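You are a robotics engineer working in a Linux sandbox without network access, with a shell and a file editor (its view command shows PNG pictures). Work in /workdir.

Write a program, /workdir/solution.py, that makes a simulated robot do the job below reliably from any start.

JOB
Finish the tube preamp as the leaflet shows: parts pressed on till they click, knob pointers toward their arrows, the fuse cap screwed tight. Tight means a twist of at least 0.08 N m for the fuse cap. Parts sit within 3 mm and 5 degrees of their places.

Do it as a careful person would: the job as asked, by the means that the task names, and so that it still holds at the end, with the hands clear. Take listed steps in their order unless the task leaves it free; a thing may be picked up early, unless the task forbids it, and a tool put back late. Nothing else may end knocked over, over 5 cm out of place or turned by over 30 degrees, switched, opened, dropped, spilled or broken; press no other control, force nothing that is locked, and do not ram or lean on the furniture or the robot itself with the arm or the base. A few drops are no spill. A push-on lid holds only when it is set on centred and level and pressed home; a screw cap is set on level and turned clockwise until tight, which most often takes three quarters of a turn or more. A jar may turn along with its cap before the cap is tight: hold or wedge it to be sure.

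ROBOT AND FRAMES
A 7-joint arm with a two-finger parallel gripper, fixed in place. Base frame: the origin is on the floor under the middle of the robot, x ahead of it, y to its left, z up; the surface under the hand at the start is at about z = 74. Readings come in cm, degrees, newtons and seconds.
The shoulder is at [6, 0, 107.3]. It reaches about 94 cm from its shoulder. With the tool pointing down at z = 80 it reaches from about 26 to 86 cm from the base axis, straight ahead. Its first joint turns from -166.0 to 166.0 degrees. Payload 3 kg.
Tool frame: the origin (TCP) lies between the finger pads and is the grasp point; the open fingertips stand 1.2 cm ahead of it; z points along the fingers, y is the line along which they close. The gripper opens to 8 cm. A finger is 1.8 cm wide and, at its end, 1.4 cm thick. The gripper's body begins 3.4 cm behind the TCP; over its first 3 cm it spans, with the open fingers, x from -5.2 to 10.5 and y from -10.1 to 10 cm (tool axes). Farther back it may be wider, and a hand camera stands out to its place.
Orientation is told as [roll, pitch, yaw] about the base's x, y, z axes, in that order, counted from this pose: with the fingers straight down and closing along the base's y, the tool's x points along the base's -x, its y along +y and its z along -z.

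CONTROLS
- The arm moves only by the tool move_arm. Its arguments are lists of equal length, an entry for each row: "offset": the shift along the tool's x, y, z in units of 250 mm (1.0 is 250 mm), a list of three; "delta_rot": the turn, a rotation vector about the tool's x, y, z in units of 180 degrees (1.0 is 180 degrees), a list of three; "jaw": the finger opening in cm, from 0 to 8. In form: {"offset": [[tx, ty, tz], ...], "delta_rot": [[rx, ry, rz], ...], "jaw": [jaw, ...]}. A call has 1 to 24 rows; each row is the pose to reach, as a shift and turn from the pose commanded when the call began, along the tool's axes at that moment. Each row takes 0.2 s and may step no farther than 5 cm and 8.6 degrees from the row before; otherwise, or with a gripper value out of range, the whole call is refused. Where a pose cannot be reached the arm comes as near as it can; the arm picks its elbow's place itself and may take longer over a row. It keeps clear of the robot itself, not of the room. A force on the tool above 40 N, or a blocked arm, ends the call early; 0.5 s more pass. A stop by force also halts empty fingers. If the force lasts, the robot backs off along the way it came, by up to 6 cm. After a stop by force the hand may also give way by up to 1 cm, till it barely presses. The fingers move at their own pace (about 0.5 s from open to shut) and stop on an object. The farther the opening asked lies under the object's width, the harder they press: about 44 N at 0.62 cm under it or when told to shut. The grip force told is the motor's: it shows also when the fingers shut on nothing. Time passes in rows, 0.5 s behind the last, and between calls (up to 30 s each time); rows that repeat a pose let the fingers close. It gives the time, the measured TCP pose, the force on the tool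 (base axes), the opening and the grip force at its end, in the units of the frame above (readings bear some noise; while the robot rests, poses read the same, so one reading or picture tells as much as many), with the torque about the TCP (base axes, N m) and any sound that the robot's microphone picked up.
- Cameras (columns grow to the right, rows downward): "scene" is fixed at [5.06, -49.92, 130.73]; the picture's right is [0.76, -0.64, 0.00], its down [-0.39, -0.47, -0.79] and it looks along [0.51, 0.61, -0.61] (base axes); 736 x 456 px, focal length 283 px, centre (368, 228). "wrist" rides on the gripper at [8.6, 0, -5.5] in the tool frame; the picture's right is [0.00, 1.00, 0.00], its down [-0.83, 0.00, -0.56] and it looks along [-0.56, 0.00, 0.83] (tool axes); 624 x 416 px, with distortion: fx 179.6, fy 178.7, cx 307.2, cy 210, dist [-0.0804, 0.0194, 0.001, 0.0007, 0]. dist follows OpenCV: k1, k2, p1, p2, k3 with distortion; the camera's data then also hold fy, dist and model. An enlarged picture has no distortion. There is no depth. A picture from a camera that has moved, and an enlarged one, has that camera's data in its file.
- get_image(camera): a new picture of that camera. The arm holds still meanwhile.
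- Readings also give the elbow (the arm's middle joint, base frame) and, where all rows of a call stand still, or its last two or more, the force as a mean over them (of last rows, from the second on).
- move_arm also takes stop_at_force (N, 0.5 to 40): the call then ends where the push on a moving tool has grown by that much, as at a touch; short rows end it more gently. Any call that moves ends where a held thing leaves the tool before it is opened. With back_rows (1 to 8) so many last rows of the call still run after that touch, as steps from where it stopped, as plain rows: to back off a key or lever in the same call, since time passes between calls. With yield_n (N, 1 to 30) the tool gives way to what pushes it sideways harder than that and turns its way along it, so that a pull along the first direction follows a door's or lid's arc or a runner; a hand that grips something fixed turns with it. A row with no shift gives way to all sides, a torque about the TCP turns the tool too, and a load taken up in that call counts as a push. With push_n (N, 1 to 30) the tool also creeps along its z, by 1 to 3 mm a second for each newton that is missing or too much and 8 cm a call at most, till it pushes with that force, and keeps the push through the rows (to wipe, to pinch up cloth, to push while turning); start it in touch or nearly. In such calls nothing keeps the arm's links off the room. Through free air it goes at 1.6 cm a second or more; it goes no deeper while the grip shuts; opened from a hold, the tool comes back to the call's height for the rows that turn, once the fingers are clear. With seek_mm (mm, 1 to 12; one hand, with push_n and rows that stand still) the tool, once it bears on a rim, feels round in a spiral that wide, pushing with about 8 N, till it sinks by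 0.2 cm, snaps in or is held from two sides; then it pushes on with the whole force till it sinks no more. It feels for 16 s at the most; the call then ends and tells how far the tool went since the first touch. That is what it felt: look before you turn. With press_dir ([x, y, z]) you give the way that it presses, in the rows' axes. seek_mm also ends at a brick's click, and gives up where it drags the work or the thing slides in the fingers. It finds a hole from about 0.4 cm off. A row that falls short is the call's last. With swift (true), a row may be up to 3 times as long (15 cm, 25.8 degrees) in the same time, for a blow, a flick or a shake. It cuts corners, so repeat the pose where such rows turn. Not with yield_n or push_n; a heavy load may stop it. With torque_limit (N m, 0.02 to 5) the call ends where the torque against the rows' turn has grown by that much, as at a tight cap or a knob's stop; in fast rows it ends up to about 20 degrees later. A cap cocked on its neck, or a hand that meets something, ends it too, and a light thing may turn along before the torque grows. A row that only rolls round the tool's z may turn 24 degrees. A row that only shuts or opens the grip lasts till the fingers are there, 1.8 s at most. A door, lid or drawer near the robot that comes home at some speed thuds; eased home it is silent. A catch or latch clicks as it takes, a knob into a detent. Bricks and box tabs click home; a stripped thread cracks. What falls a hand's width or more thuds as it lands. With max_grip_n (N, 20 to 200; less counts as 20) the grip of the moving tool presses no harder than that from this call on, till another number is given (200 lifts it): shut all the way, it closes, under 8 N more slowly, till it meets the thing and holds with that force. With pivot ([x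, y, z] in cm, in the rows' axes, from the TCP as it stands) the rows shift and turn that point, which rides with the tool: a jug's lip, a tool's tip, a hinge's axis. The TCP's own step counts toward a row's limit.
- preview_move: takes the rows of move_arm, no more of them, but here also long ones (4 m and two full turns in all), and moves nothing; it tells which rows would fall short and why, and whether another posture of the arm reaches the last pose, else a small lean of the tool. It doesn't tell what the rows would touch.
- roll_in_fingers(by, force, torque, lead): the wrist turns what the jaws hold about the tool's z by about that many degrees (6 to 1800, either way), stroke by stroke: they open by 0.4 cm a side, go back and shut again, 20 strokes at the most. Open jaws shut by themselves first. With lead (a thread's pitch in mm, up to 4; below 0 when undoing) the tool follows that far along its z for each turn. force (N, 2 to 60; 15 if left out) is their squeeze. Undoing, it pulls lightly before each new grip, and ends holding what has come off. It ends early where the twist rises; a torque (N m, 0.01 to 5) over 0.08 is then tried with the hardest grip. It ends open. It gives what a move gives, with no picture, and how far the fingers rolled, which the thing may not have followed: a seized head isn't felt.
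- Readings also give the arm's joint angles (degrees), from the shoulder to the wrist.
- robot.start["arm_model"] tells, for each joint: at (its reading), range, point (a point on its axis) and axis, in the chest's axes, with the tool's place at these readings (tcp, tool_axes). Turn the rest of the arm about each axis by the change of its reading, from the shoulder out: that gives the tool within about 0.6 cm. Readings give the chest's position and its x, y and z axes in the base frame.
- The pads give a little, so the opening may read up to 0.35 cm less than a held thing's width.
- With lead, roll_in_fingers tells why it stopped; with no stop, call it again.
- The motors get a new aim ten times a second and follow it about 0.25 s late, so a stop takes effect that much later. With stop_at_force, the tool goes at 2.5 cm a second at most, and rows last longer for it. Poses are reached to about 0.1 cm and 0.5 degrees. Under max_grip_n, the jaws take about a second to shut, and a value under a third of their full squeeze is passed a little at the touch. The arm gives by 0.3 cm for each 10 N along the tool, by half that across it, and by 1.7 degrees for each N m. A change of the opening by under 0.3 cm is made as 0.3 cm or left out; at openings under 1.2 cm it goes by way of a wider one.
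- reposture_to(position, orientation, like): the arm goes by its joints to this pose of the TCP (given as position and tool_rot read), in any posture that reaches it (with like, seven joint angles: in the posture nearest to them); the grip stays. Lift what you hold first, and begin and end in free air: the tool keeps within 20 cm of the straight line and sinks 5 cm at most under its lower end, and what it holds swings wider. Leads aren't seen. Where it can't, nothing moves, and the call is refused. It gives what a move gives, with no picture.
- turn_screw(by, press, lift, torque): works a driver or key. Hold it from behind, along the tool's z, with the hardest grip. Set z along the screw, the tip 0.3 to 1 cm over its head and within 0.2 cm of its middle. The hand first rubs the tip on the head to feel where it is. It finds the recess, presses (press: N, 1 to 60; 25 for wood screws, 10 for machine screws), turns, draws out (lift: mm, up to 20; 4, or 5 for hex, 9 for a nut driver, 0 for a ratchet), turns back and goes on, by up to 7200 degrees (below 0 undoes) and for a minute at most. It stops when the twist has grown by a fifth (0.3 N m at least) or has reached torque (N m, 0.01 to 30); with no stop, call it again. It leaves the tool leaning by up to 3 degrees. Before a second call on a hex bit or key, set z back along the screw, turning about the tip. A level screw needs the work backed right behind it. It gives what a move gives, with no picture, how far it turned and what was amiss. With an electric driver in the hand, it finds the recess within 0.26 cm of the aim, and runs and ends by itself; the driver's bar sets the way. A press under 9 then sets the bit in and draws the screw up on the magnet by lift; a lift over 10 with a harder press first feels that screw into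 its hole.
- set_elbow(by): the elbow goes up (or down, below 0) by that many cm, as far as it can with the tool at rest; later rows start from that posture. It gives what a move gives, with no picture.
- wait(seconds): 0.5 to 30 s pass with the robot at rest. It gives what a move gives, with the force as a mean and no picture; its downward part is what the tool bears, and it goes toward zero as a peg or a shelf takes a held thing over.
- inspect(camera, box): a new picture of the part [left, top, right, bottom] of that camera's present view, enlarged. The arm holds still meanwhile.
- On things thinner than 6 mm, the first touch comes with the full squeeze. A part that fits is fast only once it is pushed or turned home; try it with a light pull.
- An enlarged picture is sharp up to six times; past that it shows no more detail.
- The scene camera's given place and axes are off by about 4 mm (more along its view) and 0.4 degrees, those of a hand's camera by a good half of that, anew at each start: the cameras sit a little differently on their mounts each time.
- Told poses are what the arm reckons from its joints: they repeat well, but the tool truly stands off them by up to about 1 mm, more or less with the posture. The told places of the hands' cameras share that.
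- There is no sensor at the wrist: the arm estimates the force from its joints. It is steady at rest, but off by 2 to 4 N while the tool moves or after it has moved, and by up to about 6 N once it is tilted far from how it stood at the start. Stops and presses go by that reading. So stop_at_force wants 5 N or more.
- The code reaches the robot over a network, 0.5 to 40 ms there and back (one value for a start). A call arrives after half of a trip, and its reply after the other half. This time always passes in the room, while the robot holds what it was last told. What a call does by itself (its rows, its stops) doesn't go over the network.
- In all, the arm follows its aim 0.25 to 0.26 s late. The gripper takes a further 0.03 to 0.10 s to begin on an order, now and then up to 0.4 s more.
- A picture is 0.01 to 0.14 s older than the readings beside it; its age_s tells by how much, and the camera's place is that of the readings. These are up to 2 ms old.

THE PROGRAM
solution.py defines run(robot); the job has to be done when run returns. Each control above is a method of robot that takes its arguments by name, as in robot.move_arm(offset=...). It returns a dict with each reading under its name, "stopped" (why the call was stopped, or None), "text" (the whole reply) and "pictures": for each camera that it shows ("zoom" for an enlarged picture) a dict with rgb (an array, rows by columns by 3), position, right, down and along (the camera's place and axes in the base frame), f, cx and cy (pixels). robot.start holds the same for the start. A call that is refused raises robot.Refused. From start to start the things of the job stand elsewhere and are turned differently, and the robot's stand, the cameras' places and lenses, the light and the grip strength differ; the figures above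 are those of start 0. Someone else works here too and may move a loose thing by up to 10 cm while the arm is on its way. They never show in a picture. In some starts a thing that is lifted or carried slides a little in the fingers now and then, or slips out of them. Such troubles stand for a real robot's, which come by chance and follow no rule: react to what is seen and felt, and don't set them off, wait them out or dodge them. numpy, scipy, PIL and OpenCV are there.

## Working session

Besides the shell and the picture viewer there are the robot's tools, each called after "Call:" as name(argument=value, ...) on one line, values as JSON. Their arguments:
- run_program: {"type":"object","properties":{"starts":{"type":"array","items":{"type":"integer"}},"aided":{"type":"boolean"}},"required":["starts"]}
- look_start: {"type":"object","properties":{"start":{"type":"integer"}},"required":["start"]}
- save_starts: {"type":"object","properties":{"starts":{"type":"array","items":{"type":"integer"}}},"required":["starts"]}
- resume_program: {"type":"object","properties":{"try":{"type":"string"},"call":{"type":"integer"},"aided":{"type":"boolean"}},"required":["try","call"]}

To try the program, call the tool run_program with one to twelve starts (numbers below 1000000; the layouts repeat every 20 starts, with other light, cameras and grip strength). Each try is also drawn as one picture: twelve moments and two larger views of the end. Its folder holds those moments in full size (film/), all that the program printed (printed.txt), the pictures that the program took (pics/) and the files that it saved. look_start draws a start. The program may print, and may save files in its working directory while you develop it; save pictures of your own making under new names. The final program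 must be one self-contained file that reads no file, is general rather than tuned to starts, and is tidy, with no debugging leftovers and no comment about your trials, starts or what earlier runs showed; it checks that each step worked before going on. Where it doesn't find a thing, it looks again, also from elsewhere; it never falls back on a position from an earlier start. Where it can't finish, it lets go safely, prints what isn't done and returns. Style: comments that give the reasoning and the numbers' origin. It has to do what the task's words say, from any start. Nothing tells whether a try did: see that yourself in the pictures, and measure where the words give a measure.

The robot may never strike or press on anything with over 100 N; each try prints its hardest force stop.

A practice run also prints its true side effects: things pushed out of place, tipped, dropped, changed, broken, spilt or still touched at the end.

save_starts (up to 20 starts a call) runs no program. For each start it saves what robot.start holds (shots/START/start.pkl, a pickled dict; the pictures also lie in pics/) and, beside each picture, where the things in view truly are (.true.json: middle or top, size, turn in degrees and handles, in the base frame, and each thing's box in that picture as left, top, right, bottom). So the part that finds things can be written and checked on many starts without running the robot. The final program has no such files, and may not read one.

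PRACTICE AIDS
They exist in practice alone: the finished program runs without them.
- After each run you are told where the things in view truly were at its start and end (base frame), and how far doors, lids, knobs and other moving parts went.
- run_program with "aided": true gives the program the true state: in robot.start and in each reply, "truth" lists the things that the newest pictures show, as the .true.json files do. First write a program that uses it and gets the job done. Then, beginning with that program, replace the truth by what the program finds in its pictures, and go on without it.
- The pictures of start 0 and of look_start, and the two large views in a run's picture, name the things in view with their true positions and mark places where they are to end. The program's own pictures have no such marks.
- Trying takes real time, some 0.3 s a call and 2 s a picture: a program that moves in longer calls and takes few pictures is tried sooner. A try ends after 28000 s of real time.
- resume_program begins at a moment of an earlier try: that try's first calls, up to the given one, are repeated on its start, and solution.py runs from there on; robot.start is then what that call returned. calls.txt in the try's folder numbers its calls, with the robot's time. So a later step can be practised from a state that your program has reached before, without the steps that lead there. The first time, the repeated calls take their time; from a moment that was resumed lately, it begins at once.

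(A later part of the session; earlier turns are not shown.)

Call:
run_program(starts=[3], aided=true)

```text
start 3: the program ran to its end; ended at 235 s after 164 calls; force stops 0; side effects: none; picture: runs/010_start3/film.png
truly, at the start (base frame, cm): preamp chassis middle [55.7, 9.7, 78.9], turned -95.0 degrees; small tube middle [72.5, 29.0, 75.5], turned 170.0 degrees; small tube middle [63.5, 36.5, 77.8], turned -90.0 degrees; small tube middle [76.4, 23.2, 75.1], turned -101.0 degrees; tube shield middle [56.5, 29.8, 77.2], turned -90.0 degrees; tube shield middle [63.5, 29.8, 77.2], turned -90.0 degrees; tube shield middle [70.3, 29.8, 77.2], turned -89.0 degrees; large tube middle [71.6, -19.9, 78.9], turned -92.0 degrees; plug-in transformer middle [71.8, -13.3, 77.9], turned -92.0 degrees; gain knob middle [64.3, -13.1, 75.5], turned -92.0 degrees; level knob middle [57.3, -12.9, 75.5], turned -92.0 degrees; fuse cap middle [63.1, -19.6, 76.1], turned -92.0 degrees; fittings tray middle [64.2, -16.2, 74.9], turned -92.0 degrees
truly, at the end (base frame, cm): preamp chassis middle [55.7, 9.7, 78.9], turned -95.0 degrees; fuse middle [50.9, 0.6, 80.4], turned -97.0 degrees; small tube middle [72.5, 29.0, 75.6], turned 170.0 degrees; small tube middle [76.4, 23.2, 75.1], turned -101.0 degrees; tube shield middle [56.1, 13.7, 81.7], turned -93.0 degrees; tube shield middle [63.5, 29.8, 77.2], turned -90.0 degrees; tube shield middle [70.3, 29.8, 77.2], turned -89.0 degrees; large tube middle [61.1, 9.2, 83.2], turned -95.0 degrees; plug-in transformer middle [61.5, 16.2, 82.3], turned -95.0 degrees; gain knob middle [51.5, 18.6, 80.0], turned -95.0 degrees; level knob middle [57.3, -12.8, 75.5], turned -92.0 degrees; fuse cap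 middle [57.2, -16.8, 76.1], turned -96.0 degrees; tube tray middle [64.0, 33.0, 74.9], turned -90.0 degrees; yellow plug middle [83.7, 35.0, 75.1], turned -90.0 degrees; yellow plug middle [83.7, 39.0, 75.1], turned -90.0 degrees; preamp leaflet middle [90.4, 8.5, 87.3], turned -88.0 degrees
 the measured one ['stopped in row 6: the torque grew by the amount asked; the commanded pose is now the measured one']
   foot z 80.45280796083136 [-0.3, 0.3, -138.3]
  open 195.0 [50.89, 0.62, 83.22] F [-0.6, 0.1, 1.4] Tz 0.07 w 3.0 0.0  ['mean force: [-0.81, 0.45, 1.0]']
  back 197.2 [50.93, 0.67, 83.22] F [0.2, 1.5, 0.8] Tz 0.03 w 3.0 0.1  
  roll 200.1 [50.89, 0.66, 83.23] F [-1.6, 0.2, 0.6] Tz 0.04 w 0.0 21.4 the jaws are shut, and hold nothing ['mean force: [-1.48, 0.09, 0.63]', 'fingers rolled: 0.0', 'strokes: 0', 'stopped: the jaws are shut, and hold nothing']
  open 201.5 [50.89, 0.66, 83.23] F [-1.3, 0.1, 0.6] Tz 0.04 w 3.2 0.0  ['mean force: [-1.49, 0.1, 0.59]']
  truth [] [50.84  0.62 82.2 ]
gain knob
  fit [-0.06  0.07 -0.02] 0.7888980340463322 0.7017382831043223
  down 209.8 [64.28, -12.97, 76.54] F [-1.4, 1.4, 1.8] Tz 0.08 w 4.1 0.0  ['mean force: [-1.11, 1.32, 1.27]']
     err [0.04 0.06 0.06]
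  grip 210.9 [64.3, -12.98, 76.54] F [-1.7, 1.6, 3.8] Tz 0.03 w 2.05 37.6  ['mean force: [-1.53, 1.35, 2.89]']
  lift 213.9 [64.31, -13.07, 94.95] F [-0.1, 0.0, -0.3] Tz -0.01 w 2.05 36.9  ['mean force: [-0.5, -0.13, -0.29]']
     err [ 0.01 -0.09 -0.05]
  hover 219.7 [51.54, 18.69, 83.04] F [-1.1, 1.7, 0.9] Tz 0.07 w 2.05 36.9  ['mean force: [-0.96, 1.43, 0.98]']
     err [ 0.03  0.01 -0.02]
  touch 222.2 [51.54, 18.68, 82.13] F [-0.8, 0.8, 0.7] Tz 0.06 w 2.05 36.9 stopped in row 10: the force on the tool changed by as much as was asked; the commanded pose now lies on the row's line, as far along as the tool got ["stopped in row 10: the force on the tool changed by as much as was asked; the commanded pose now lies on the row's line, as far along as the tool got"]
   foot z 80.06589937074082
  push6 224.4 [51.51, 18.68, 81.29] F [-3.1, -1.8, 2.4] Tz 0.13 w 2.05 37.4  ['mean force: [-2.8, -1.6, 1.53]']
   foot z 79.2259851916144
  push12 226.5 [51.54, 18.69, 81.15] F [-3.8, -4.5, 9.5] Tz 0.17 w 2.05 37.2  ['mean force: [-5.64, -3.52, 10.8]']
   foot z 79.08599025853606
  push18 228.7 [51.54, 18.69, 81.14] F [-6.5, -5.7, 17.8] Tz 0.17 w 2.05 37.8  ['mean force: [-6.49, -5.69, 17.15]']
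   foot z 79.07589815229395
  push25 230.8 [51.5, 18.65, 81.07] F [-11.2, -5.3, 23.1] Tz 0.14 w 2.05 37.2  ['mean force: [-10.88, -5.88, 23.5]', 'heard: snap']
   foot z 79.00589815229394
  open 233.1 [51.5, 18.65, 81.07] F [-2.2, -0.5, 1.8] Tz 0.12 w 3.15 0.0  ['mean force: [-1.75, -0.14, 1.42]']
  truth [([51.5, 18.6, 80.0], -95.0, 0, [79.0, 81.0])] [51.44 18.63 80.6 ]
```

```bash
cd /workdir; ls -la . dev runs
```

```text
.:
total 56
drwxr-xr-x  7 agent agent  4096 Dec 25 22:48 .
drwxr-xr-x 22 root  root   4096 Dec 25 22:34 ..
drwxr-xr-x  2 agent agent  4096 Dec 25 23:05 dev
drwxr-xr-x  2 agent agent  4096 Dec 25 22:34 pics
drwxr-xr-x 28 agent agent  4096 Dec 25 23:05 runs
drwxr-xr-x 22 agent agent  4096 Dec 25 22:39 shots
-rw-r--r--  1 agent agent 17806 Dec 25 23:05 solution.py
drwxr-xr-x  3 agent agent  4096 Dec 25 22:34 start0

dev:
total 68
drwxr-xr-x 2 agent agent 4096 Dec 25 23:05 .
drwxr-xr-x 7 agent agent 4096 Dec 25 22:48 ..
-rw-r--r-- 1 agent agent 1885 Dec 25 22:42 base.py
-rw-r--r-- 1 agent agent  927 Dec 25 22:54 data.py
-rw-r--r-- 1 agent agent 6016 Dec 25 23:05 exp1.py
-rw-r--r-- 1 agent agent 1347 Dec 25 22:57 joint.py
-rw-r--r-- 1 agent agent 3260 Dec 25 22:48 kin.py
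-rw-r--r-- 1 agent agent  518 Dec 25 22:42 mont.py
-rw-r--r-- 1 agent agent 2162 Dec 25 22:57 mounts.pkl
-rw-r--r-- 1 agent agent 1692 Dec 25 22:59 sor0.py
-rw-r--r-- 1 agent agent 4142 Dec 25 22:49 survey.py
-rw-r--r-- 1 agent agent 6842 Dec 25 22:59 tubes.pkl
-rw-r--r-- 1 agent agent 4781 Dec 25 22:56 vis0.py

runs:
total 112
drwxr-xr-x 28 agent agent 4096 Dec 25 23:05 .
drwxr-xr-x  7 agent agent 4096 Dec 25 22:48 ..
drwxr-xr-x  3 agent agent 4096 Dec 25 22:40 002_start4
drwxr-xr-x  4 agent agent 4096 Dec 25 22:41 003_start2
drwxr-xr-x  4 agent agent 4096 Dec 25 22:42 004_start2
drwxr-xr-x  4 agent agent 4096 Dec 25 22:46 005_start3
drwxr-xr-x  4 agent agent 4096 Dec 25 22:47 006_start3
drwxr-xr-x  4 agent agent 4096 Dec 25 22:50 007_start0
drwxr-xr-x  4 agent agent 4096 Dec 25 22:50 007_start1
drwxr-xr-x  4 agent agent 4096 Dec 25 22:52 008_start10
drwxr-xr-x  4 agent agent 4096 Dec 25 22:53 008_start11
drwxr-xr-x  4 agent agent 4096 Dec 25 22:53 008_start12
drwxr-xr-x  4 agent agent 4096 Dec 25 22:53 008_start13
drwxr-xr-x  4 agent agent 4096 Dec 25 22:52 008_start2
drwxr-xr-x  4 agent agent 4096 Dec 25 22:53 008_start3
drwxr-xr-x  4 agent agent 4096 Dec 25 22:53 008_start4
drwxr-xr-x  4 agent agent 4096 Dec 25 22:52 008_start5
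drwxr-xr-x  4 agent agent 4096 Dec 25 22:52 008_start6
drwxr-xr-x  4 agent agent 4096 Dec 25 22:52 008_start7
drwxr-xr-x  4 agent agent 4096 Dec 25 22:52 008_start8
drwxr-xr-x  4 agent agent 4096 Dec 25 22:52 008_start9
drwxr-xr-x  4 agent agent 4096 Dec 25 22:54 009_start14
drwxr-xr-x  4 agent agent 4096 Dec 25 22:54 009_start15
drwxr-xr-x  4 agent agent 4096 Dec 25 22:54 009_start16
drwxr-xr-x  4 agent agent 4096 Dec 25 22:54 009_start17
drwxr-xr-x  4 agent agent 4096 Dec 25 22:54 009_start18
drwxr-xr-x  4 agent agent 4096 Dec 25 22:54 009_start19
drwxr-xr-x  4 agent agent 4096 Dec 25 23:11 010_start3
```

```bash
cd /workdir; cat runs/010_start3/printed.txt | cut -c1-400; ls runs/010_start3 runs/010_start3/pics | head -100
```

```text
chassis [ 55.67   9.72 -95.11  -0.1    0.    -0.14   0.15  -0.13  -0.02] 0.7841190733097619 0.40130981648940356
plug-in transformer
  fit [-0.07  0.06  0.04] 0.7416709302612352 0.6802068868808601
  down 29.5 [71.73, -13.21, 80.27] F [-0.3, 0.6, 1.2] Tz 0.1 w 5.4 0.1  ['mean force: [-0.29, 0.57, 1.0]']
     err [0.   0.03 0.03]
  grip 30.7 [71.73, -13.22, 80.27] F [-0.2, 0.4, 1.9] Tz 0.11 w 3.38 37.0  ['mean force: [-0.18, 0.69, 1.71]']
  lift 33.3 [71.71, -13.24, 95.06] F [-1.8, -0.6, -2.8] Tz -0.02 w 3.38 36.8  ['mean force: [-1.77, -0.49, -2.36]']
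     err [-0.02 -0.02  0.06]
  hover 38.6 [61.6, 16.18, 85.95] F [-0.9, 1.1, 0.7] Tz -0.01 w 3.38 36.7  ['mean force: [-0.9, 0.99, 0.52]']
     err [ 0.03 -0.04 -0.03]
  touch 40.6 [61.55, 16.19, 85.47] F [-0.5, -0.6, -0.6] Tz -0.2 w 3.38 37.2 stopped in row 7: the force on the tool changed by as much as was asked; the commanded pose now lies on the row's line, as far along as the tool got ["stopped in row 7: the force on the tool changed by as much as was asked; the commanded pose now lies on the row's line, as far along as the tool got"]
   foot z 80.04117482811033
  push6 42.7 [61.52, 16.2, 84.67] F [-2.6, -0.7, 3.2] Tz 0.04 w 3.38 36.3  ['mean force: [-2.1, -0.51, 1.19]']
   foot z 79.24117482811033
  push12 44.9 [61.54, 16.22, 84.66] F [-3.9, -0.2, 10.6] Tz 0.04 w 3.38 37.4  ['mean force: [-5.07, -0.46, 10.68]']
   foot z 79.23120245868196
  push18 47.0 [61.58, 16.22, 84.65] F [-6.9, 0.1, 16.6] Tz 0.04 w 3.38 37.3  ['mean force: [-6.98, 0.11, 16.49]']
   foot z 79.22118385319662
  push25 49.2 [61.62, 16.22, 84.62] F [-6.7, -0.4, 23.7] Tz 0.05 w 3.38 37.3  ['mean force: [-7.11, -0.65, 23.26]']
   foot z 79.191182340167
  open 51.7 [61.59, 16.21, 84.68] F [-2.8, 0.2, 0.3] Tz -0.04 w 4.38 0.1  ['mean force: [-2.86, 0.29, 0.47]']
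  truth [([61.5, 16.2, 82.3], -95.0, 0, [79.2, 85.5])] [61.57 16.22 80.15]
large tube
  fit [-0.05  0.06 -0.  ] 0.668848736799613 0.8130902014860584
  down 60.4 [71.46, -19.8, 81.09] F [-1.5, 0.4, 1.1] Tz 0.12 w 4.98 0.2  ['mean force: [-1.3, 0.35, 1.28]']
     err [-0.09  0.04 -0.01]
  grip 61.6 [71.55, -19.84, 81.13] F [-0.4, -1.0, 1.8] Tz 0.12 w 2.88 37.3  ['mean force: [-0.74, -0.5, 1.11]']
  lift 64.0 [71.54, -19.91, 94.9] F [0.0, -0.6, 0.4] Tz 0.02 w 2.88 37.0  ['mean force: [-0.45, -0.56, 0.58]']
     err [-0.01 -0.07 -0.1 ]
  hover 69.1 [60.95, 9.18, 86.94] F [-2.0, 0.6, 0.3] Tz 0.11 w 2.88 36.8  ['mean force: [-1.66, 0.34, 0.18]']
     err [-0.   -0.05  0.06]
  touch 71.7 [60.99, 9.19, 85.72] F [0.6, -0.2, 0.6] Tz 0.12 w 2.88 37.0  
   foot z 79.38638681783824
  push6 73.8 [61.05, 9.23, 85.5] F [-1.1, -0.1, 5.1] Tz 0.17 w 2.88 37.2  ['mean force: [-1.12, -0.27, 4.22]']
   foot z 79.16638681783824
  push12 76.0 [61.07, 9.22, 85.49] F [-0.9, -0.7, 11.6] Tz 0.15 w 2.88 37.4  ['mean force: [-1.53, -0.16, 11.11]']
   foot z 79.15639586040278
  push18 78.1 [61.04, 9.22, 85.4] F [-5.5, 0.9, 17.3] Tz 0.11 w 2.88 37.4  ['mean force: [-4.28, 0.21, 16.86]', 'heard: snap']
   foot z 79.06631956324327
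  push25 80.3 [61.04, 9.22, 85.39] F [-8.4, 0.5, 23.8] Tz 0.11 w 2.88 37.5  ['mean force: [-8.39, 0.57, 24.07]']
   foot z 79.05636719312122
  open 82.5 [61.04, 9.22, 85.39] F [0.1, 0.9, -0.1] Tz 0.12 w 3.98 0.1  ['mean force: [0.07, 0.87, -0.09]']
  truth [([61.1, 9.2, 83.2], -95.0, 0, [79.1, 87.4])] [60.95  9.25 80.15]
small tube
  fit [-0.03 -0.01  0.  ] 0.6177946320899028 0.7582018194905396
  down 92.4 [63.46, 36.42, 78.99] F [-1.6, 0.2, -0.1] Tz 0.08 w 3.98 0.0  ['mean force: [-1.01, 0.23, 0.34]']
     err [-0.01 -0.07 -0.11]
  grip 93.6 [63.46, 36.42, 78.99] F [-1.4, 0.1, 0.2] Tz 0.08 w 2.02 37.0  ['mean force: [-1.59, 0.1, 0.02]']
  lift 96.4 [63.49, 36.58, 95.04] F [-0.6, 1.2, 0.2] Tz 0.0 w 2.02 37.4  ['mean force: [-1.28, 0.68, 0.57]']
     err [0.03 0.16 0.04]
  hover 101.5 [56.0, 13.57, 84.08] F [-1.2, 0.1, 2.8] Tz 0.14 w 2.02 36.6  ['mean force: [-1.25, 0.39, 2.26]']
     err [-0.01 -0.07  0.03]
  touch 104.1 [56.04, 13.66, 83.05] F [-2.0, 0.3, 5.7] Tz 0.16 w 2.02 37.2  
   foot z 79.2610751888998
  push6 106.3 [56.03, 13.64, 83.05] F [-0.9, 1.9, 5.6] Tz 0.14 w 2.02 37.4  ['mean force: [-1.03, 1.74, 5.72]']
   foot z 79.26121371230711
  push12 108.4 [56.07, 13.64, 83.03] F [-2.5, 1.5, 12.0] Tz 0.14 w 2.02 37.5  ['mean force: [-2.72, 1.42, 11.56]']
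   foot z 79.24121371230711
  push18 110.6 [56.04, 13.7, 82.96] F [-7.8, 0.7, 18.8] Tz 0.11 w 2.02 37.3  ['mean force: [-6.51, 0.78, 17.54]', 'heard: snap']
   foot z 79.17106737517194
  push25 112.7 [56.04, 13.7, 82.95] F [-7.4, -1.1, 23.2] Tz 0.15 w 2.02 36.4  ['mean force: [-8.77, -0.35, 24.1]']
   foot z 79.16107110319
  open 115.0 [56.04, 13.7, 82.95] F [-1.5, -0.5, 1.6] Tz 0.13 w 3.12 0.1  ['mean force: [-1.47, -0.38, 1.72]']
  truth [([56.1, 13.7, 81.8], -93.0, 0, [79.2, 84.5])] [56.02 13.71 79.86]
tube shield
  fit [-0.07 -0.03 -0.01] 0.6936267959420986 0.7506495955628917
  down 122.9 [56.44, 29.75, 79.32] F [-2.3, -0.1, 1.0] Tz -0.02 w 4.72 0.0  ['mean force: [-1.37, 0.13, 1.06]']
     err [ 0.01 -0.02  0.03]
  grip 124.0 [56.44, 29.75, 79.31] F [-2.2, -0.3, 1.1] Tz -0.02 w 2.64 37.0  ['mean force: [-2.26, -0.22, 1.18]']
  lift 126.7 [56.41, 29.76, 95.05] F [-1.5, -0.9, 0.2] Tz -0.02 w 2.64 36.8  ['mean force: [-1.18, -0.7, 0.44]']
     err [-0.03  0.01  0.05]
  hover 130.8 [56.06, 13.7, 89.69] F [-1.1, -0.9, -0.8] Tz 0.03 w 2.64 37.0  ['mean force: [-1.12, -0.86, -0.53]']
     err [ 0.02 -0.01 -0.03]
  touch 134.1 [56.07, 13.73, 83.87] F [-3.0, 2.3, 1.2] Tz 0.17 w 2.64 37.3 stopped in row 10: the force on the tool changed by as much as was asked; the commanded pose now lies on the row's line, as far along as the tool got ["stopped in row 10: the force on the tool changed by as much as was asked; the commanded pose now lies on the row's line, as far along as the tool got"]
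   foot z 79.05312791628312
  push6 136.3 [56.09, 13.74, 83.85] F [-4.9, 1.0, 5.1] Tz 0.15 w 2.64 37.0  ['mean force: [-4.45, 2.02, 5.38]']
   foot z 79.0331279162831
  push12 138.4 [56.1, 13.73, 83.84] F [-5.7, 1.7, 11.5] Tz 0.15 w 2.64 37.6  ['mean force: [-5.72, 1.69, 11.13]']
   foot z 79.02310385921162
  push18 140.6 [56.03, 13.72, 83.74] F [-10.3, -1.7, 20.3] Tz 0.13 w 2.63 36.5  ['mean force: [-8.35, 0.18, 17.63]', 'heard: snap']
   foot z 78.92308836006755
  push25 142.7 [56.04, 13.72, 83.74] F [-11.2, -1.6, 24.1] Tz 0.15 w 2.63 37.1  ['mean force: [-11.32, -1.77, 24.36]']
   foot z 78.92308753407173
  open 145.0 [56.04, 13.72, 83.74] F [-1.2, 0.6, 1.8] Tz 0.15 w 3.73 0.1  ['mean force: [-1.18, 0.61, 1.81]']
  truth [([56.1, 13.7, 81.7], -93.0, 0, [79.0, 84.5])] [56.02 13.71 84.5 ]
fuse
  fit [-0.08 -0.03 -0.01] 0.6224372297734123 0.9194169561760998
  down 153.9 [55.53, -19.4, 77.77] F [-1.2, 0.6, -0.4] Tz -0.06 w 2.63 0.1  ['mean force: [-1.0, 0.39, 0.17]']
     err [ 0.01 -0.03 -0.02]
  grip 155.0 [55.53, -19.4, 77.77] F [-1.6, -0.5, -0.8] Tz -0.08 w 0.51 37.5  ['mean force: [-1.62, -0.24, -0.79]']
  lift 157.8 [55.58, -19.39, 95.03] F [-0.3, 0.7, 2.2] Tz -0.17 w 0.51 37.2  ['mean force: [-0.43, 0.66, 1.77]']
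     err [0.05 0.01 0.03]
  hover 163.0 [50.85, 0.59, 84.26] F [-2.7, -0.4, 0.8] Tz 0.03 w 0.51 37.2  ['mean force: [-2.4, 0.05, 0.31]']
     err [ 0.   -0.   -0.02]
  touch 165.1 [50.84, 0.58, 82.06] F [-3.3, 0.6, 4.1] Tz 0.08 w 0.51 37.1 stopped in row 8: the force on the tool changed by as much as was asked; the commanded pose now lies on the row's line, as far along as the tool got ["stopped in row 8: the force on the tool changed by as much as was asked; the commanded pose now lies on the row's line, as far along as the tool got"]
   foot z 78.78362984689086
  open 166.2 [50.84, 0.58, 82.06] F [-2.1, 0.5, 1.5] Tz 0.08 w 1.61 0.0  ['mean force: [-2.04, 0.56, 1.5]']
  truth [([50.9, 0.6, 80.4], -95.0, 0, [78.8, 82.0])] [50.84  0.62 80.6 ]
fuse cap
  fit [ 0.32 -0.04  0.  ] 0.013665443011628805 1.1952161420482939
  down 176.2 [63.36, -19.65, 77.25] F [1.0, 0.7, 0.1] Tz 0.13 w 4.21 0.1  ['mean force: [0.53, 0.55, 0.07]']
     err [-0.06 -0.01 -0.05]
  grip 177.4 [63.37, -19.63, 77.28] F [-0.9, 0.1, -0.3] Tz 0.12 w 0.0 28.2  ['mean force: [-0.51, 0.14, -0.02]']
  lift 180.2 [63.34, -19.63, 94.99] F [1.6, -1.4, -0.2] Tz -0.08 w 0.0 28.3  ['mean force: [0.48, -1.12, -0.21]']
     err [-0.03  0.   -0.01]
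  hover 185.1 [50.83, 0.62, 85.42] F [-1.4, -0.7, 0.6] Tz 0.17 w 0.0 28.1  ['mean force: [-1.47, -0.23, 0.52]']
     err [ 0.05 -0.01  0.04]
  touch 187.2 [50.82, 0.6, 83.23] F [-0.5, 0.7, 1.1] Tz 0.05 w 0.0 28.1 stopped in row 7: the force on the tool changed by as much as was asked; the commanded pose now lies on the row's line, as far along as the tool got ["stopped in row 7: the force on the tool changed by as much as was asked; the commanded pose now lies on the row's line, as far along as the tool got"]
   foot z 80.45270244310636
  turn 189.3 [50.83, 0.62, 83.22] F [0.2, 0.2, 3.9] Tz 0.02 w 0.0 28.1  
   foot z 80.44287534253685 [0.1, 0.1, -54.9]
  turn 191.5 [50.87, 0.68, 83.2] F [-1.2, -1.3, 4.5] Tz -0.05 w 0.0 27.8  
   foot z 80.42279868776713 [0.0, 0.2, -104.9]
  turn 193.9 [50.88, 0.62, 83.23] F [-0.6, 0.4, -0.1] Tz 0.01 w 0.0 28.1 stopped in row 6: the torque grew by the amount asked; the commanded pose is now the measured one ['stopped in row 6: the torque grew by the amount asked; the commanded pose is now the measured one']
   foot z 80.45280796083136 [-0.3, 0.3, -138.3]
  open 195.0 [50.89, 0.62, 83.22] F [-0.6, 0.1, 1.4] Tz 0.07 w 3.0 0.0  ['mean force: [-0.81, 0.45, 1.0]']
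  back 197.2 [50.93, 0.67, 83.22] F [0.2, 1.5, 0.8] Tz 0.03 w 3.0 0.1  
  roll 200.1 [50.89, 0.66, 83.23] F [-1.6, 0.2, 0.6] Tz 0.04 w 0.0 21.4 the jaws are shut, and hold nothing ['mean force: [-1.48, 0.09, 0.63]', 'fingers rolled: 0.0', 'strokes: 0', 'stopped: the jaws are shut, and hold nothing']
  open 201.5 [50.89, 0.66, 83.23] F [-1.3, 0.1, 0.6] Tz 0.04 w 3.2 0.0  ['mean force: [-1.49, 0.1, 0.59]']
  truth [] [50.84  0.62 82.2 ]
gain knob
  fit [-0.06  0.07 -0.02] 0.7888980340463322 0.7017382831043223
  down 209.8 [64.28, -12.97, 76.54] F [-1.4, 1.4, 1.8] Tz 0.08 w 4.1 0.0  ['mean force: [-1.11, 1.32, 1.27]']
     err [0.04 0.06 0.06]
  grip 210.9 [64.3, -12.98, 76.54] F [-1.7, 1.6, 3.8] Tz 0.03 w 2.05 37.6  ['mean force: [-1.53, 1.35, 2.89]']
  lift 213.9 [64.31, -13.07, 94.95] F [-0.1, 0.0, -0.3] Tz -0.01 w 2.05 36.9  ['mean force: [-0.5, -0.13, -0.29]']
     err [ 0.01 -0.09 -0.05]
  hover 219.7 [51.54, 18.69, 83.04] F [-1.1, 1.7, 0.9] Tz 0.07 w 2.05 36.9  ['mean force: [-0.96, 1.43, 0.98]']
     err [ 0.03  0.01 -0.02]
  touch 222.2 [51.54, 18.68, 82.13] F [-0.8, 0.8, 0.7] Tz 0.06 w 2.05 36.9 stopped in row 10: the force on the tool changed by as much as was asked; the commanded pose now lies on the row's line, as far along as the tool got ["stopped in row 10: the force on the tool changed by as much as was asked; the commanded pose now lies on the row's line, as far along as the tool got"]
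   foot z 80.06589937074082
  push6 224.4 [51.51, 18.68, 81.29] F [-3.1, -1.8, 2.4] Tz 0.13 w 2.05 37.4  ['mean force: [-2.8, -1.6, 1.53]']
   foot z 79.2259851916144
  push12 226.5 [51.54, 18.69, 81.15] F [-3.8, -4.5, 9.5] Tz 0.17 w 2.05 37.2  ['mean force: [-5.64, -3.52, 10.8]']
   foot z 79.08599025853606
  push18 228.7 [51.54, 18.69, 81.14] F [-6.5, -5.7, 17.8] Tz 0.17 w 2.05 37.8  ['mean force: [-6.49, -5.69, 17.15]']
   foot z 79.07589815229395
  push25 230.8 [51.5, 18.65, 81.07] F [-11.2, -5.3, 23.1] Tz 0.14 w 2.05 37.2  ['mean force: [-10.88, -5.88, 23.5]', 'heard: snap']
   foot z 79.00589815229394
  open 233.1 [51.5, 18.65, 81.07] F [-2.2, -0.5, 1.8] Tz 0.12 w 3.15 0.0  ['mean force: [-1.75, -0.14, 1.42]']
  truth [([51.5, 18.6, 80.0], -95.0, 0, [79.0, 81.0])] [51.44 18.63 80.6 ]
runs/010_start3:
calls.txt
film
film.png
pics
printed.txt
solution.py

runs/010_start3/pics:
000_scene.json
000_scene.png
000_wrist.json
000_wrist.png
005_zoom.json
005_zoom.png
008_zoom.json
008_zoom.png
013_zoom.json
013_zoom.png
017_zoom.json
017_zoom.png
022_zoom.json
022_zoom.png
026_zoom.json
026_zoom.png
028_zoom.json
028_zoom.png
033_zoom.json
033_zoom.png
041_zoom.json
041_zoom.png
044_zoom.json
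044_zoom.png
049_zoom.json
049_zoom.png
053_zoom.json
053_zoom.png
055_zoom.json
055_zoom.png
060_zoom.json
060_zoom.png
068_zoom.json
068_zoom.png
072_zoom.json
072_zoom.png
077_zoom.json
077_zoom.png
080_zoom.json
080_zoom.png
083_zoom.json
083_zoom.png
088_zoom.json
088_zoom.png
095_zoom.json
095_zoom.png
099_zoom.json
099_zoom.png
104_zoom.json
104_zoom.png
107_zoom.json
107_zoom.png
109_zoom.json
109_zoom.png
114_zoom.json
114_zoom.png
121_zoom.json
121_zoom.png
125_zoom.json
125_zoom.png
129_zoom.json
129_zoom.png
133_zoom.json
133_zoom.png
135_zoom.json
135_zoom.png
140_zoom.json
140_zoom.png
144_zoom.json
144_zoom.png
149_zoom.json
149_zoom.png
152_zoom.json
152_zoom.png
154_zoom.json
154_zoom.png
159_zoom.json
159_zoom.png
170_zoom.json
170_zoom.png
175_zoom.json
175_zoom.png
178_zoom.json
178_zoom.png
180_zoom.json
180_zoom.png
185_zoom.json
185_zoom.png
192_zoom.json
192_zoom.png
195_zoom.json
```

```bash
cd /workdir/dev; cat kin.py vis0.py sor0.py
```

```text
import numpy as np, pickle
from scipy.spatial.transform import Rotation as Rot
DOWN = np.diag([-1.0, 1.0, -1.0])
UP = np.array([0, 0, 1.0])
def rot_of(rpy): return Rot.from_euler('xyz', rpy, degrees=True).as_matrix() @ DOWN
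def rpy_of(R): return Rot.from_matrix(R @ DOWN).as_euler('xyz', degrees=True)
def spin(axis, deg): return Rot.from_rotvec(np.asarray(axis, float) * np.radians(np.asarray(deg, float))[..., None]).as_matrix()
def unit(v): return v / np.maximum(np.linalg.norm(v, axis=-1, keepdims=True), 1e-12)
def wrap(a): return (a + 180) % 360 - 180
class Kinematics:
    def __init__(self, start):
        m = start['arm_model']
        A = np.array(start['chest axes'], float).T; o = np.array(start['chest position'], float)
        self.at = np.array(m['at'], float)
        self.low, self.high = np.array(m['range'], float).T
        self.point = np.array(m['point']) @ A.T + o
        self.axis = unit(np.array(m['axis']) @ A.T)
        self.tcp = A @ m['tcp'] + o
        self.tool = Rot.from_matrix(A @ np.array(m['tool_axes']).T).as_matrix()
        self.shoulder = self.point[0]
        self.K = np.array([np.cross(np.eye(3), a) for a in self.axis])
    def forward(self, q):
        q = np.atleast_2d(q); n = len(q)
        R = np.tile(np.eye(3), (n, 1, 1)); t = np.zeros((n, 3))
        pts, axes = np.empty((n, 7, 3)), np.empty((n, 7, 3))
        d = np.radians(q - self.at)
        for j, K in enumerate(self.K):
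            pts[:, j] = R @ self.point[j] + t; axes[:, j] = R @ self.axis[j]
            R = R @ (np.eye(3) + np.sin(d[:, j, None, None]) * K + (1 - np.cos(d[:, j, None, None])) * (K @ K))
            t = pts[:, j] - R @ self.point[j]
        return R @ self.tcp + t, R @ self.tool, pts, axes
    def bearing(self, p):
        return np.degrees(np.arctan2(p[..., 1] - self.shoulder[1], p[..., 0] - self.shoulder[0]))
    def seed(self, p, R):
        b = self.bearing(p)
        yaw = np.degrees(np.arctan2(-R[:, 1, 0] - R[:, 0, 1], R[:, 1, 1] - R[:, 0, 0]))
        q = np.tile([0, 20, 0, 110, 0, 50, 0.0], (len(p), 1))
        mid = (self.low[6] + self.high[6]) / 2
        q[:, 0] = b; q[:, 6] = mid + wrap(b - yaw - mid)
        return q
    def inverse(self, p, R, q=None, steps=40, margin=4):
        p = np.atleast_2d(p); R = np.reshape(R, (-1, 3, 3))
        low, high = self.low + margin, self.high - margin
        low[3] = 36
        q = np.clip(self.seed(p, R) if q is None else np.array(np.broadcast_to(q, (len(p), 7))), low, high)
        free = np.ones(q.shape)
        for _ in range(steps):
            tp, tR, pts, axes = self.forward(q)
            e = np.c_[p - tp, 20 * Rot.from_matrix(R @ tR.transpose(0, 2, 1)).as_rotvec()]
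            J = np.concatenate([np.cross(axes, tp[:, None] - pts), 20 * axes], 2)
            g = (J @ e[..., None])[..., 0]
            free = np.ones(q.shape)
            for _ in range(2):
                Jf = J * free[..., None]
                dq = np.degrees(Jf @ np.linalg.solve(Jf.transpose(0, 2, 1) @ Jf + np.eye(6), e[..., None]))[..., 0]
                free = free * ~(((q <= low) & (dq < 0)) | ((q >= high) & (dq > 0)))
            q = np.clip(q + dq / np.maximum(1, abs(dq).max(1, keepdims=True) / 15), low, high)
        return q, np.linalg.norm(e, axis=1) < 0.05
import cv2
class View:
    def __init__(self, picture, mount):
        self.rgb = picture['rgb']
        self.tone = cv2.GaussianBlur(np.sqrt(self.rgb.astype(np.float32) / 255), (0, 0), 0.9)
        self.told_place = np.array(picture['position'], float)
        self.told_axes = Rot.from_matrix([picture['right'], picture['down'], picture['along']]).as_matrix()
        self.f, self.centre = picture['f'], np.array([picture['cx'], picture['cy']]) - 0.5
        self.mount = mount
    def pose(self, mount=None):
        m = self.mount if mount is None else mount
        return self.told_place + m[:3] @ self.told_axes, Rot.from_rotvec(m[3:], degrees=True).as_matrix() @ self.told_axes
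    def project(self, X, mount=None):
        place, axes = self.pose(mount)
        v = (X - place) @ axes.T
        return self.centre + self.f * v[..., :2] / np.maximum(v[..., 2:], 0.1)
    def inside(self, uv, pad=2):
        h, w = self.rgb.shape[:2]
        return (uv[..., 0] > pad) & (uv[..., 0] < w - 1 - pad) & (uv[..., 1] > pad) & (uv[..., 1] < h - 1 - pad)
    def sample(self, uv, image=None):
        return cv2.remap(self.tone if image is None else image, uv.astype(np.float32), None, cv2.INTER_LINEAR, borderMode=cv2.BORDER_REPLICATE)
EDGE, LIGHT_LEFT, LIGHT_RIGHT, LINE = 0, 1, -1, 2
def ring(c, r, kind=EDGE, n=24):
    a = np.arange(n) * 2 * np.pi / n
    u = np.c_[np.cos(a), np.sin(a), 0 * a]
    return np.c_[np.asarray(c) + r * u, np.cross(UP, u), np.full(n, kind)]
def line(a, b, kind=EDGE, n=12):
    a, b = np.array(a, float), np.array(b, float)
    t = (np.arange(n)[:, None] + 0.5) / n
    return np.c_[a + t * (b - a), np.tile(unit(b - a), (n, 1)), np.full(n, kind)]
def moved(c, R, t):
    return np.c_[c[:, :3] @ R.T + t, c[:, 3:6] @ R.T, c[:, 6:]]
def search(view, contour, reach, mount=None):
    X, T, kind = contour[:, :3], contour[:, 3:6], contour[:, 6]
    uv = view.project(X, mount)
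    t = unit(view.project(X + 0.01 * T, mount) - uv)
    n = np.c_[t[:, 1], -t[:, 0]]
    scale = view.f / np.median(np.linalg.norm(X - view.told_place, axis=1))
    sigma = max(reach * scale, 0.9)
    half = int(2.5 * sigma) + 1
    s = np.arange(-half - 2, half + 3.0)
    at = uv[:, None] + s[:, None] * n[:, None]
    strip = sum(view.sample(at + k * t[:, None]) for k in (-1.5, 0, 1.5)) / 3
    step = strip[:, 3:-1] - strip[:, 1:-3]
    ridge = (2 * strip[:, 2:-2] - strip[:, 4:] - strip[:, :-4]).mean(2)
    k = kind[:, None]
    g = np.where(k == EDGE, np.sqrt((step ** 2).mean(2)), np.maximum(np.where(k == LINE, ridge, step.mean(2) * k), 0))
    s = s[2:-2]
    peak = (g[:, 1:-1] >= g[:, :-2]) & (g[:, 1:-1] > g[:, 2:])
    shift = s[1:-1] + np.clip(0.5 * (g[:, :-2] - g[:, 2:]) / np.minimum(g[:, :-2] - 2 * g[:, 1:-1] + g[:, 2:], -1e-9), -.5, .5)
    w = peak * g[:, 1:-1] ** 2 / (g[:, 1:-1] ** 2 + 0.025 ** 2) * np.exp(-0.5 * (shift / sigma) ** 2)
    best = w.argmax(1); i = np.arange(len(w))
    return uv + n * shift[i, best, None], n, w[i, best] * view.inside(uv), sigma
def fit(views, model, x, spread, reaches, mount_of=None, seen=None):
    x0 = np.array(x, float); x = x0.copy(); spread = np.array(spread, float)
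    mo = mount_of or (lambda x: None)
    for reach in reaches:
        H, g = np.diag(1 / spread ** 2), (x0 - x) / spread ** 2
        found = total = 0; sq = 0
        for i, view in enumerate(views):
            c = model(x, view)
            target, n, w, sigma = search(view, c, reach, mo(x))
            vis = c[:, 7] if c.shape[1] > 7 else 1
            w = w * vis
            def miss(x): return ((view.project(model(x, view)[:, :3], mo(x)) - target) * n).sum(1)
            r = miss(x)
            J = np.array([(miss(x + 1e-3 * e) - r) / 1e-3 for e in np.eye(len(x))])
            H += (J * w) @ J.T / sigma ** 2; g -= (J * w) @ r / sigma ** 2
            found += w.sum(); total += (vis * view.inside(target)).sum(); sq += w @ r ** 2
        x = x + np.linalg.solve(H, g)
    return x, found / max(total, 1), np.sqrt(sq / found)
def draw(view, c, mount=None, gain=0.7, scale=1):
    im = cv2.resize((255 * (view.rgb / 255) ** gain).astype('uint8'), None, fx=scale, fy=scale, interpolation=cv2.INTER_CUBIC)
    for (u, v), row in zip(view.project(c[:, :3], mount), c):
        if len(row) < 8 or row[7] > 0: cv2.circle(im, (int(16 * ((u + .5) * scale - .5)), int(16 * ((v + .5) * scale - .5))), 14, (255, 0, 0) if row[6] != 2 else (0, 255, 255), -1, cv2.LINE_AA, 4)
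    return im
def montage(ims, cols, name='/tmp/a.png'):
    h = max(i.shape[0] for i in ims); w = max(i.shape[1] for i in ims)
    M = np.zeros((h * ((len(ims) + cols - 1) // cols), w * cols, 3), 'uint8')
    for k, i in enumerate(ims): M[k // cols * h:k // cols * h + i.shape[0], k % cols * w:k % cols * w + i.shape[1]] = i
    cv2.imwrite(name, M[..., ::-1])
def sor(profile, marks, eye, n=28, occl=True):
    """contour rows (xyz, tangent, kind, visible) in the body frame; eye in the body frame"""
    P=np.array(profile,float); h,r=P.T
    d=np.diff(P,axis=0); N=unit(np.c_[-d[:,1],d[:,0]])   # (n_h, n_r)
    rho,phi=np.hypot(*eye[:2]),np.arctan2(eye[1],eye[0]); rows=[]
    a=phi+np.arange(n)*2*np.pi/n; U=np.c_[np.cos(a),np.sin(a),0*a]
    def facing(X,k): return ((N[k,1]*U+N[k,0]*UP)*(eye-X)).sum(1)>0
    for i in range(1,len(P)-1):
        X=r[i]*U+h[i]*UP; f0,f1=facing(X,i-1),facing(X,i)
        rows.append(np.c_[X,np.cross(UP,U),np.zeros(n),(f0!=f1)*min(1,r[i])])
    for hh,rr,kind in marks:
        X=rr*U+hh*UP
        rows.append(np.c_[X,np.cross(UP,U),np.full(n,kind),np.full(n,min(1,rr*1.5))])
    for k in range(len(d)):
        m=LEN.setdefault((len(P),k,n),int(abs(d[k,0])/0.22))
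        if m==0: continue
        S=P[k]+d[k]*((np.arange(m)+.5)/m)[:,None]
        c=(S[:,1]+N[k,0]*(S[:,0]-eye[2])/N[k,1])/rho
        for sg in (1,-1):
            b=phi+sg*np.arccos(np.clip(c,-1,1)); V=np.c_[np.cos(b),np.sin(b),0*b]
            rows.append(np.c_[S[:,1:]*V+S[:,:1]*UP,unit(d[k,1]*V+d[k,0]*UP),np.zeros(m),abs(c)<.95])
    C=np.vstack(rows)
    if occl:
        Q=C[:,None,:3]+unit(eye-C[:,:3])[:,None]*np.array([.15,.3,.6,1,1.5,2.2,3,4,5.5])[:,None]
        C[:,7]*=~(np.hypot(Q[...,0],Q[...,1])<np.interp(Q[...,2],h+1e-4*np.arange(len(h)),r,0,0)-.04).any(1)
    return C
LEN={}
def frame(axis):
    a=unit(np.array(axis,float)); x=np.cross([0,1,0] if abs(a[1])<.9 else [1,0,0],a); x=unit(x); return np.c_[x,np.cross(a,x),a]
def sor_world(profile,marks,R,t,view):
    return moved(sor(profile,marks,R.T@(view.pose()[0]-t)),R,t)
```

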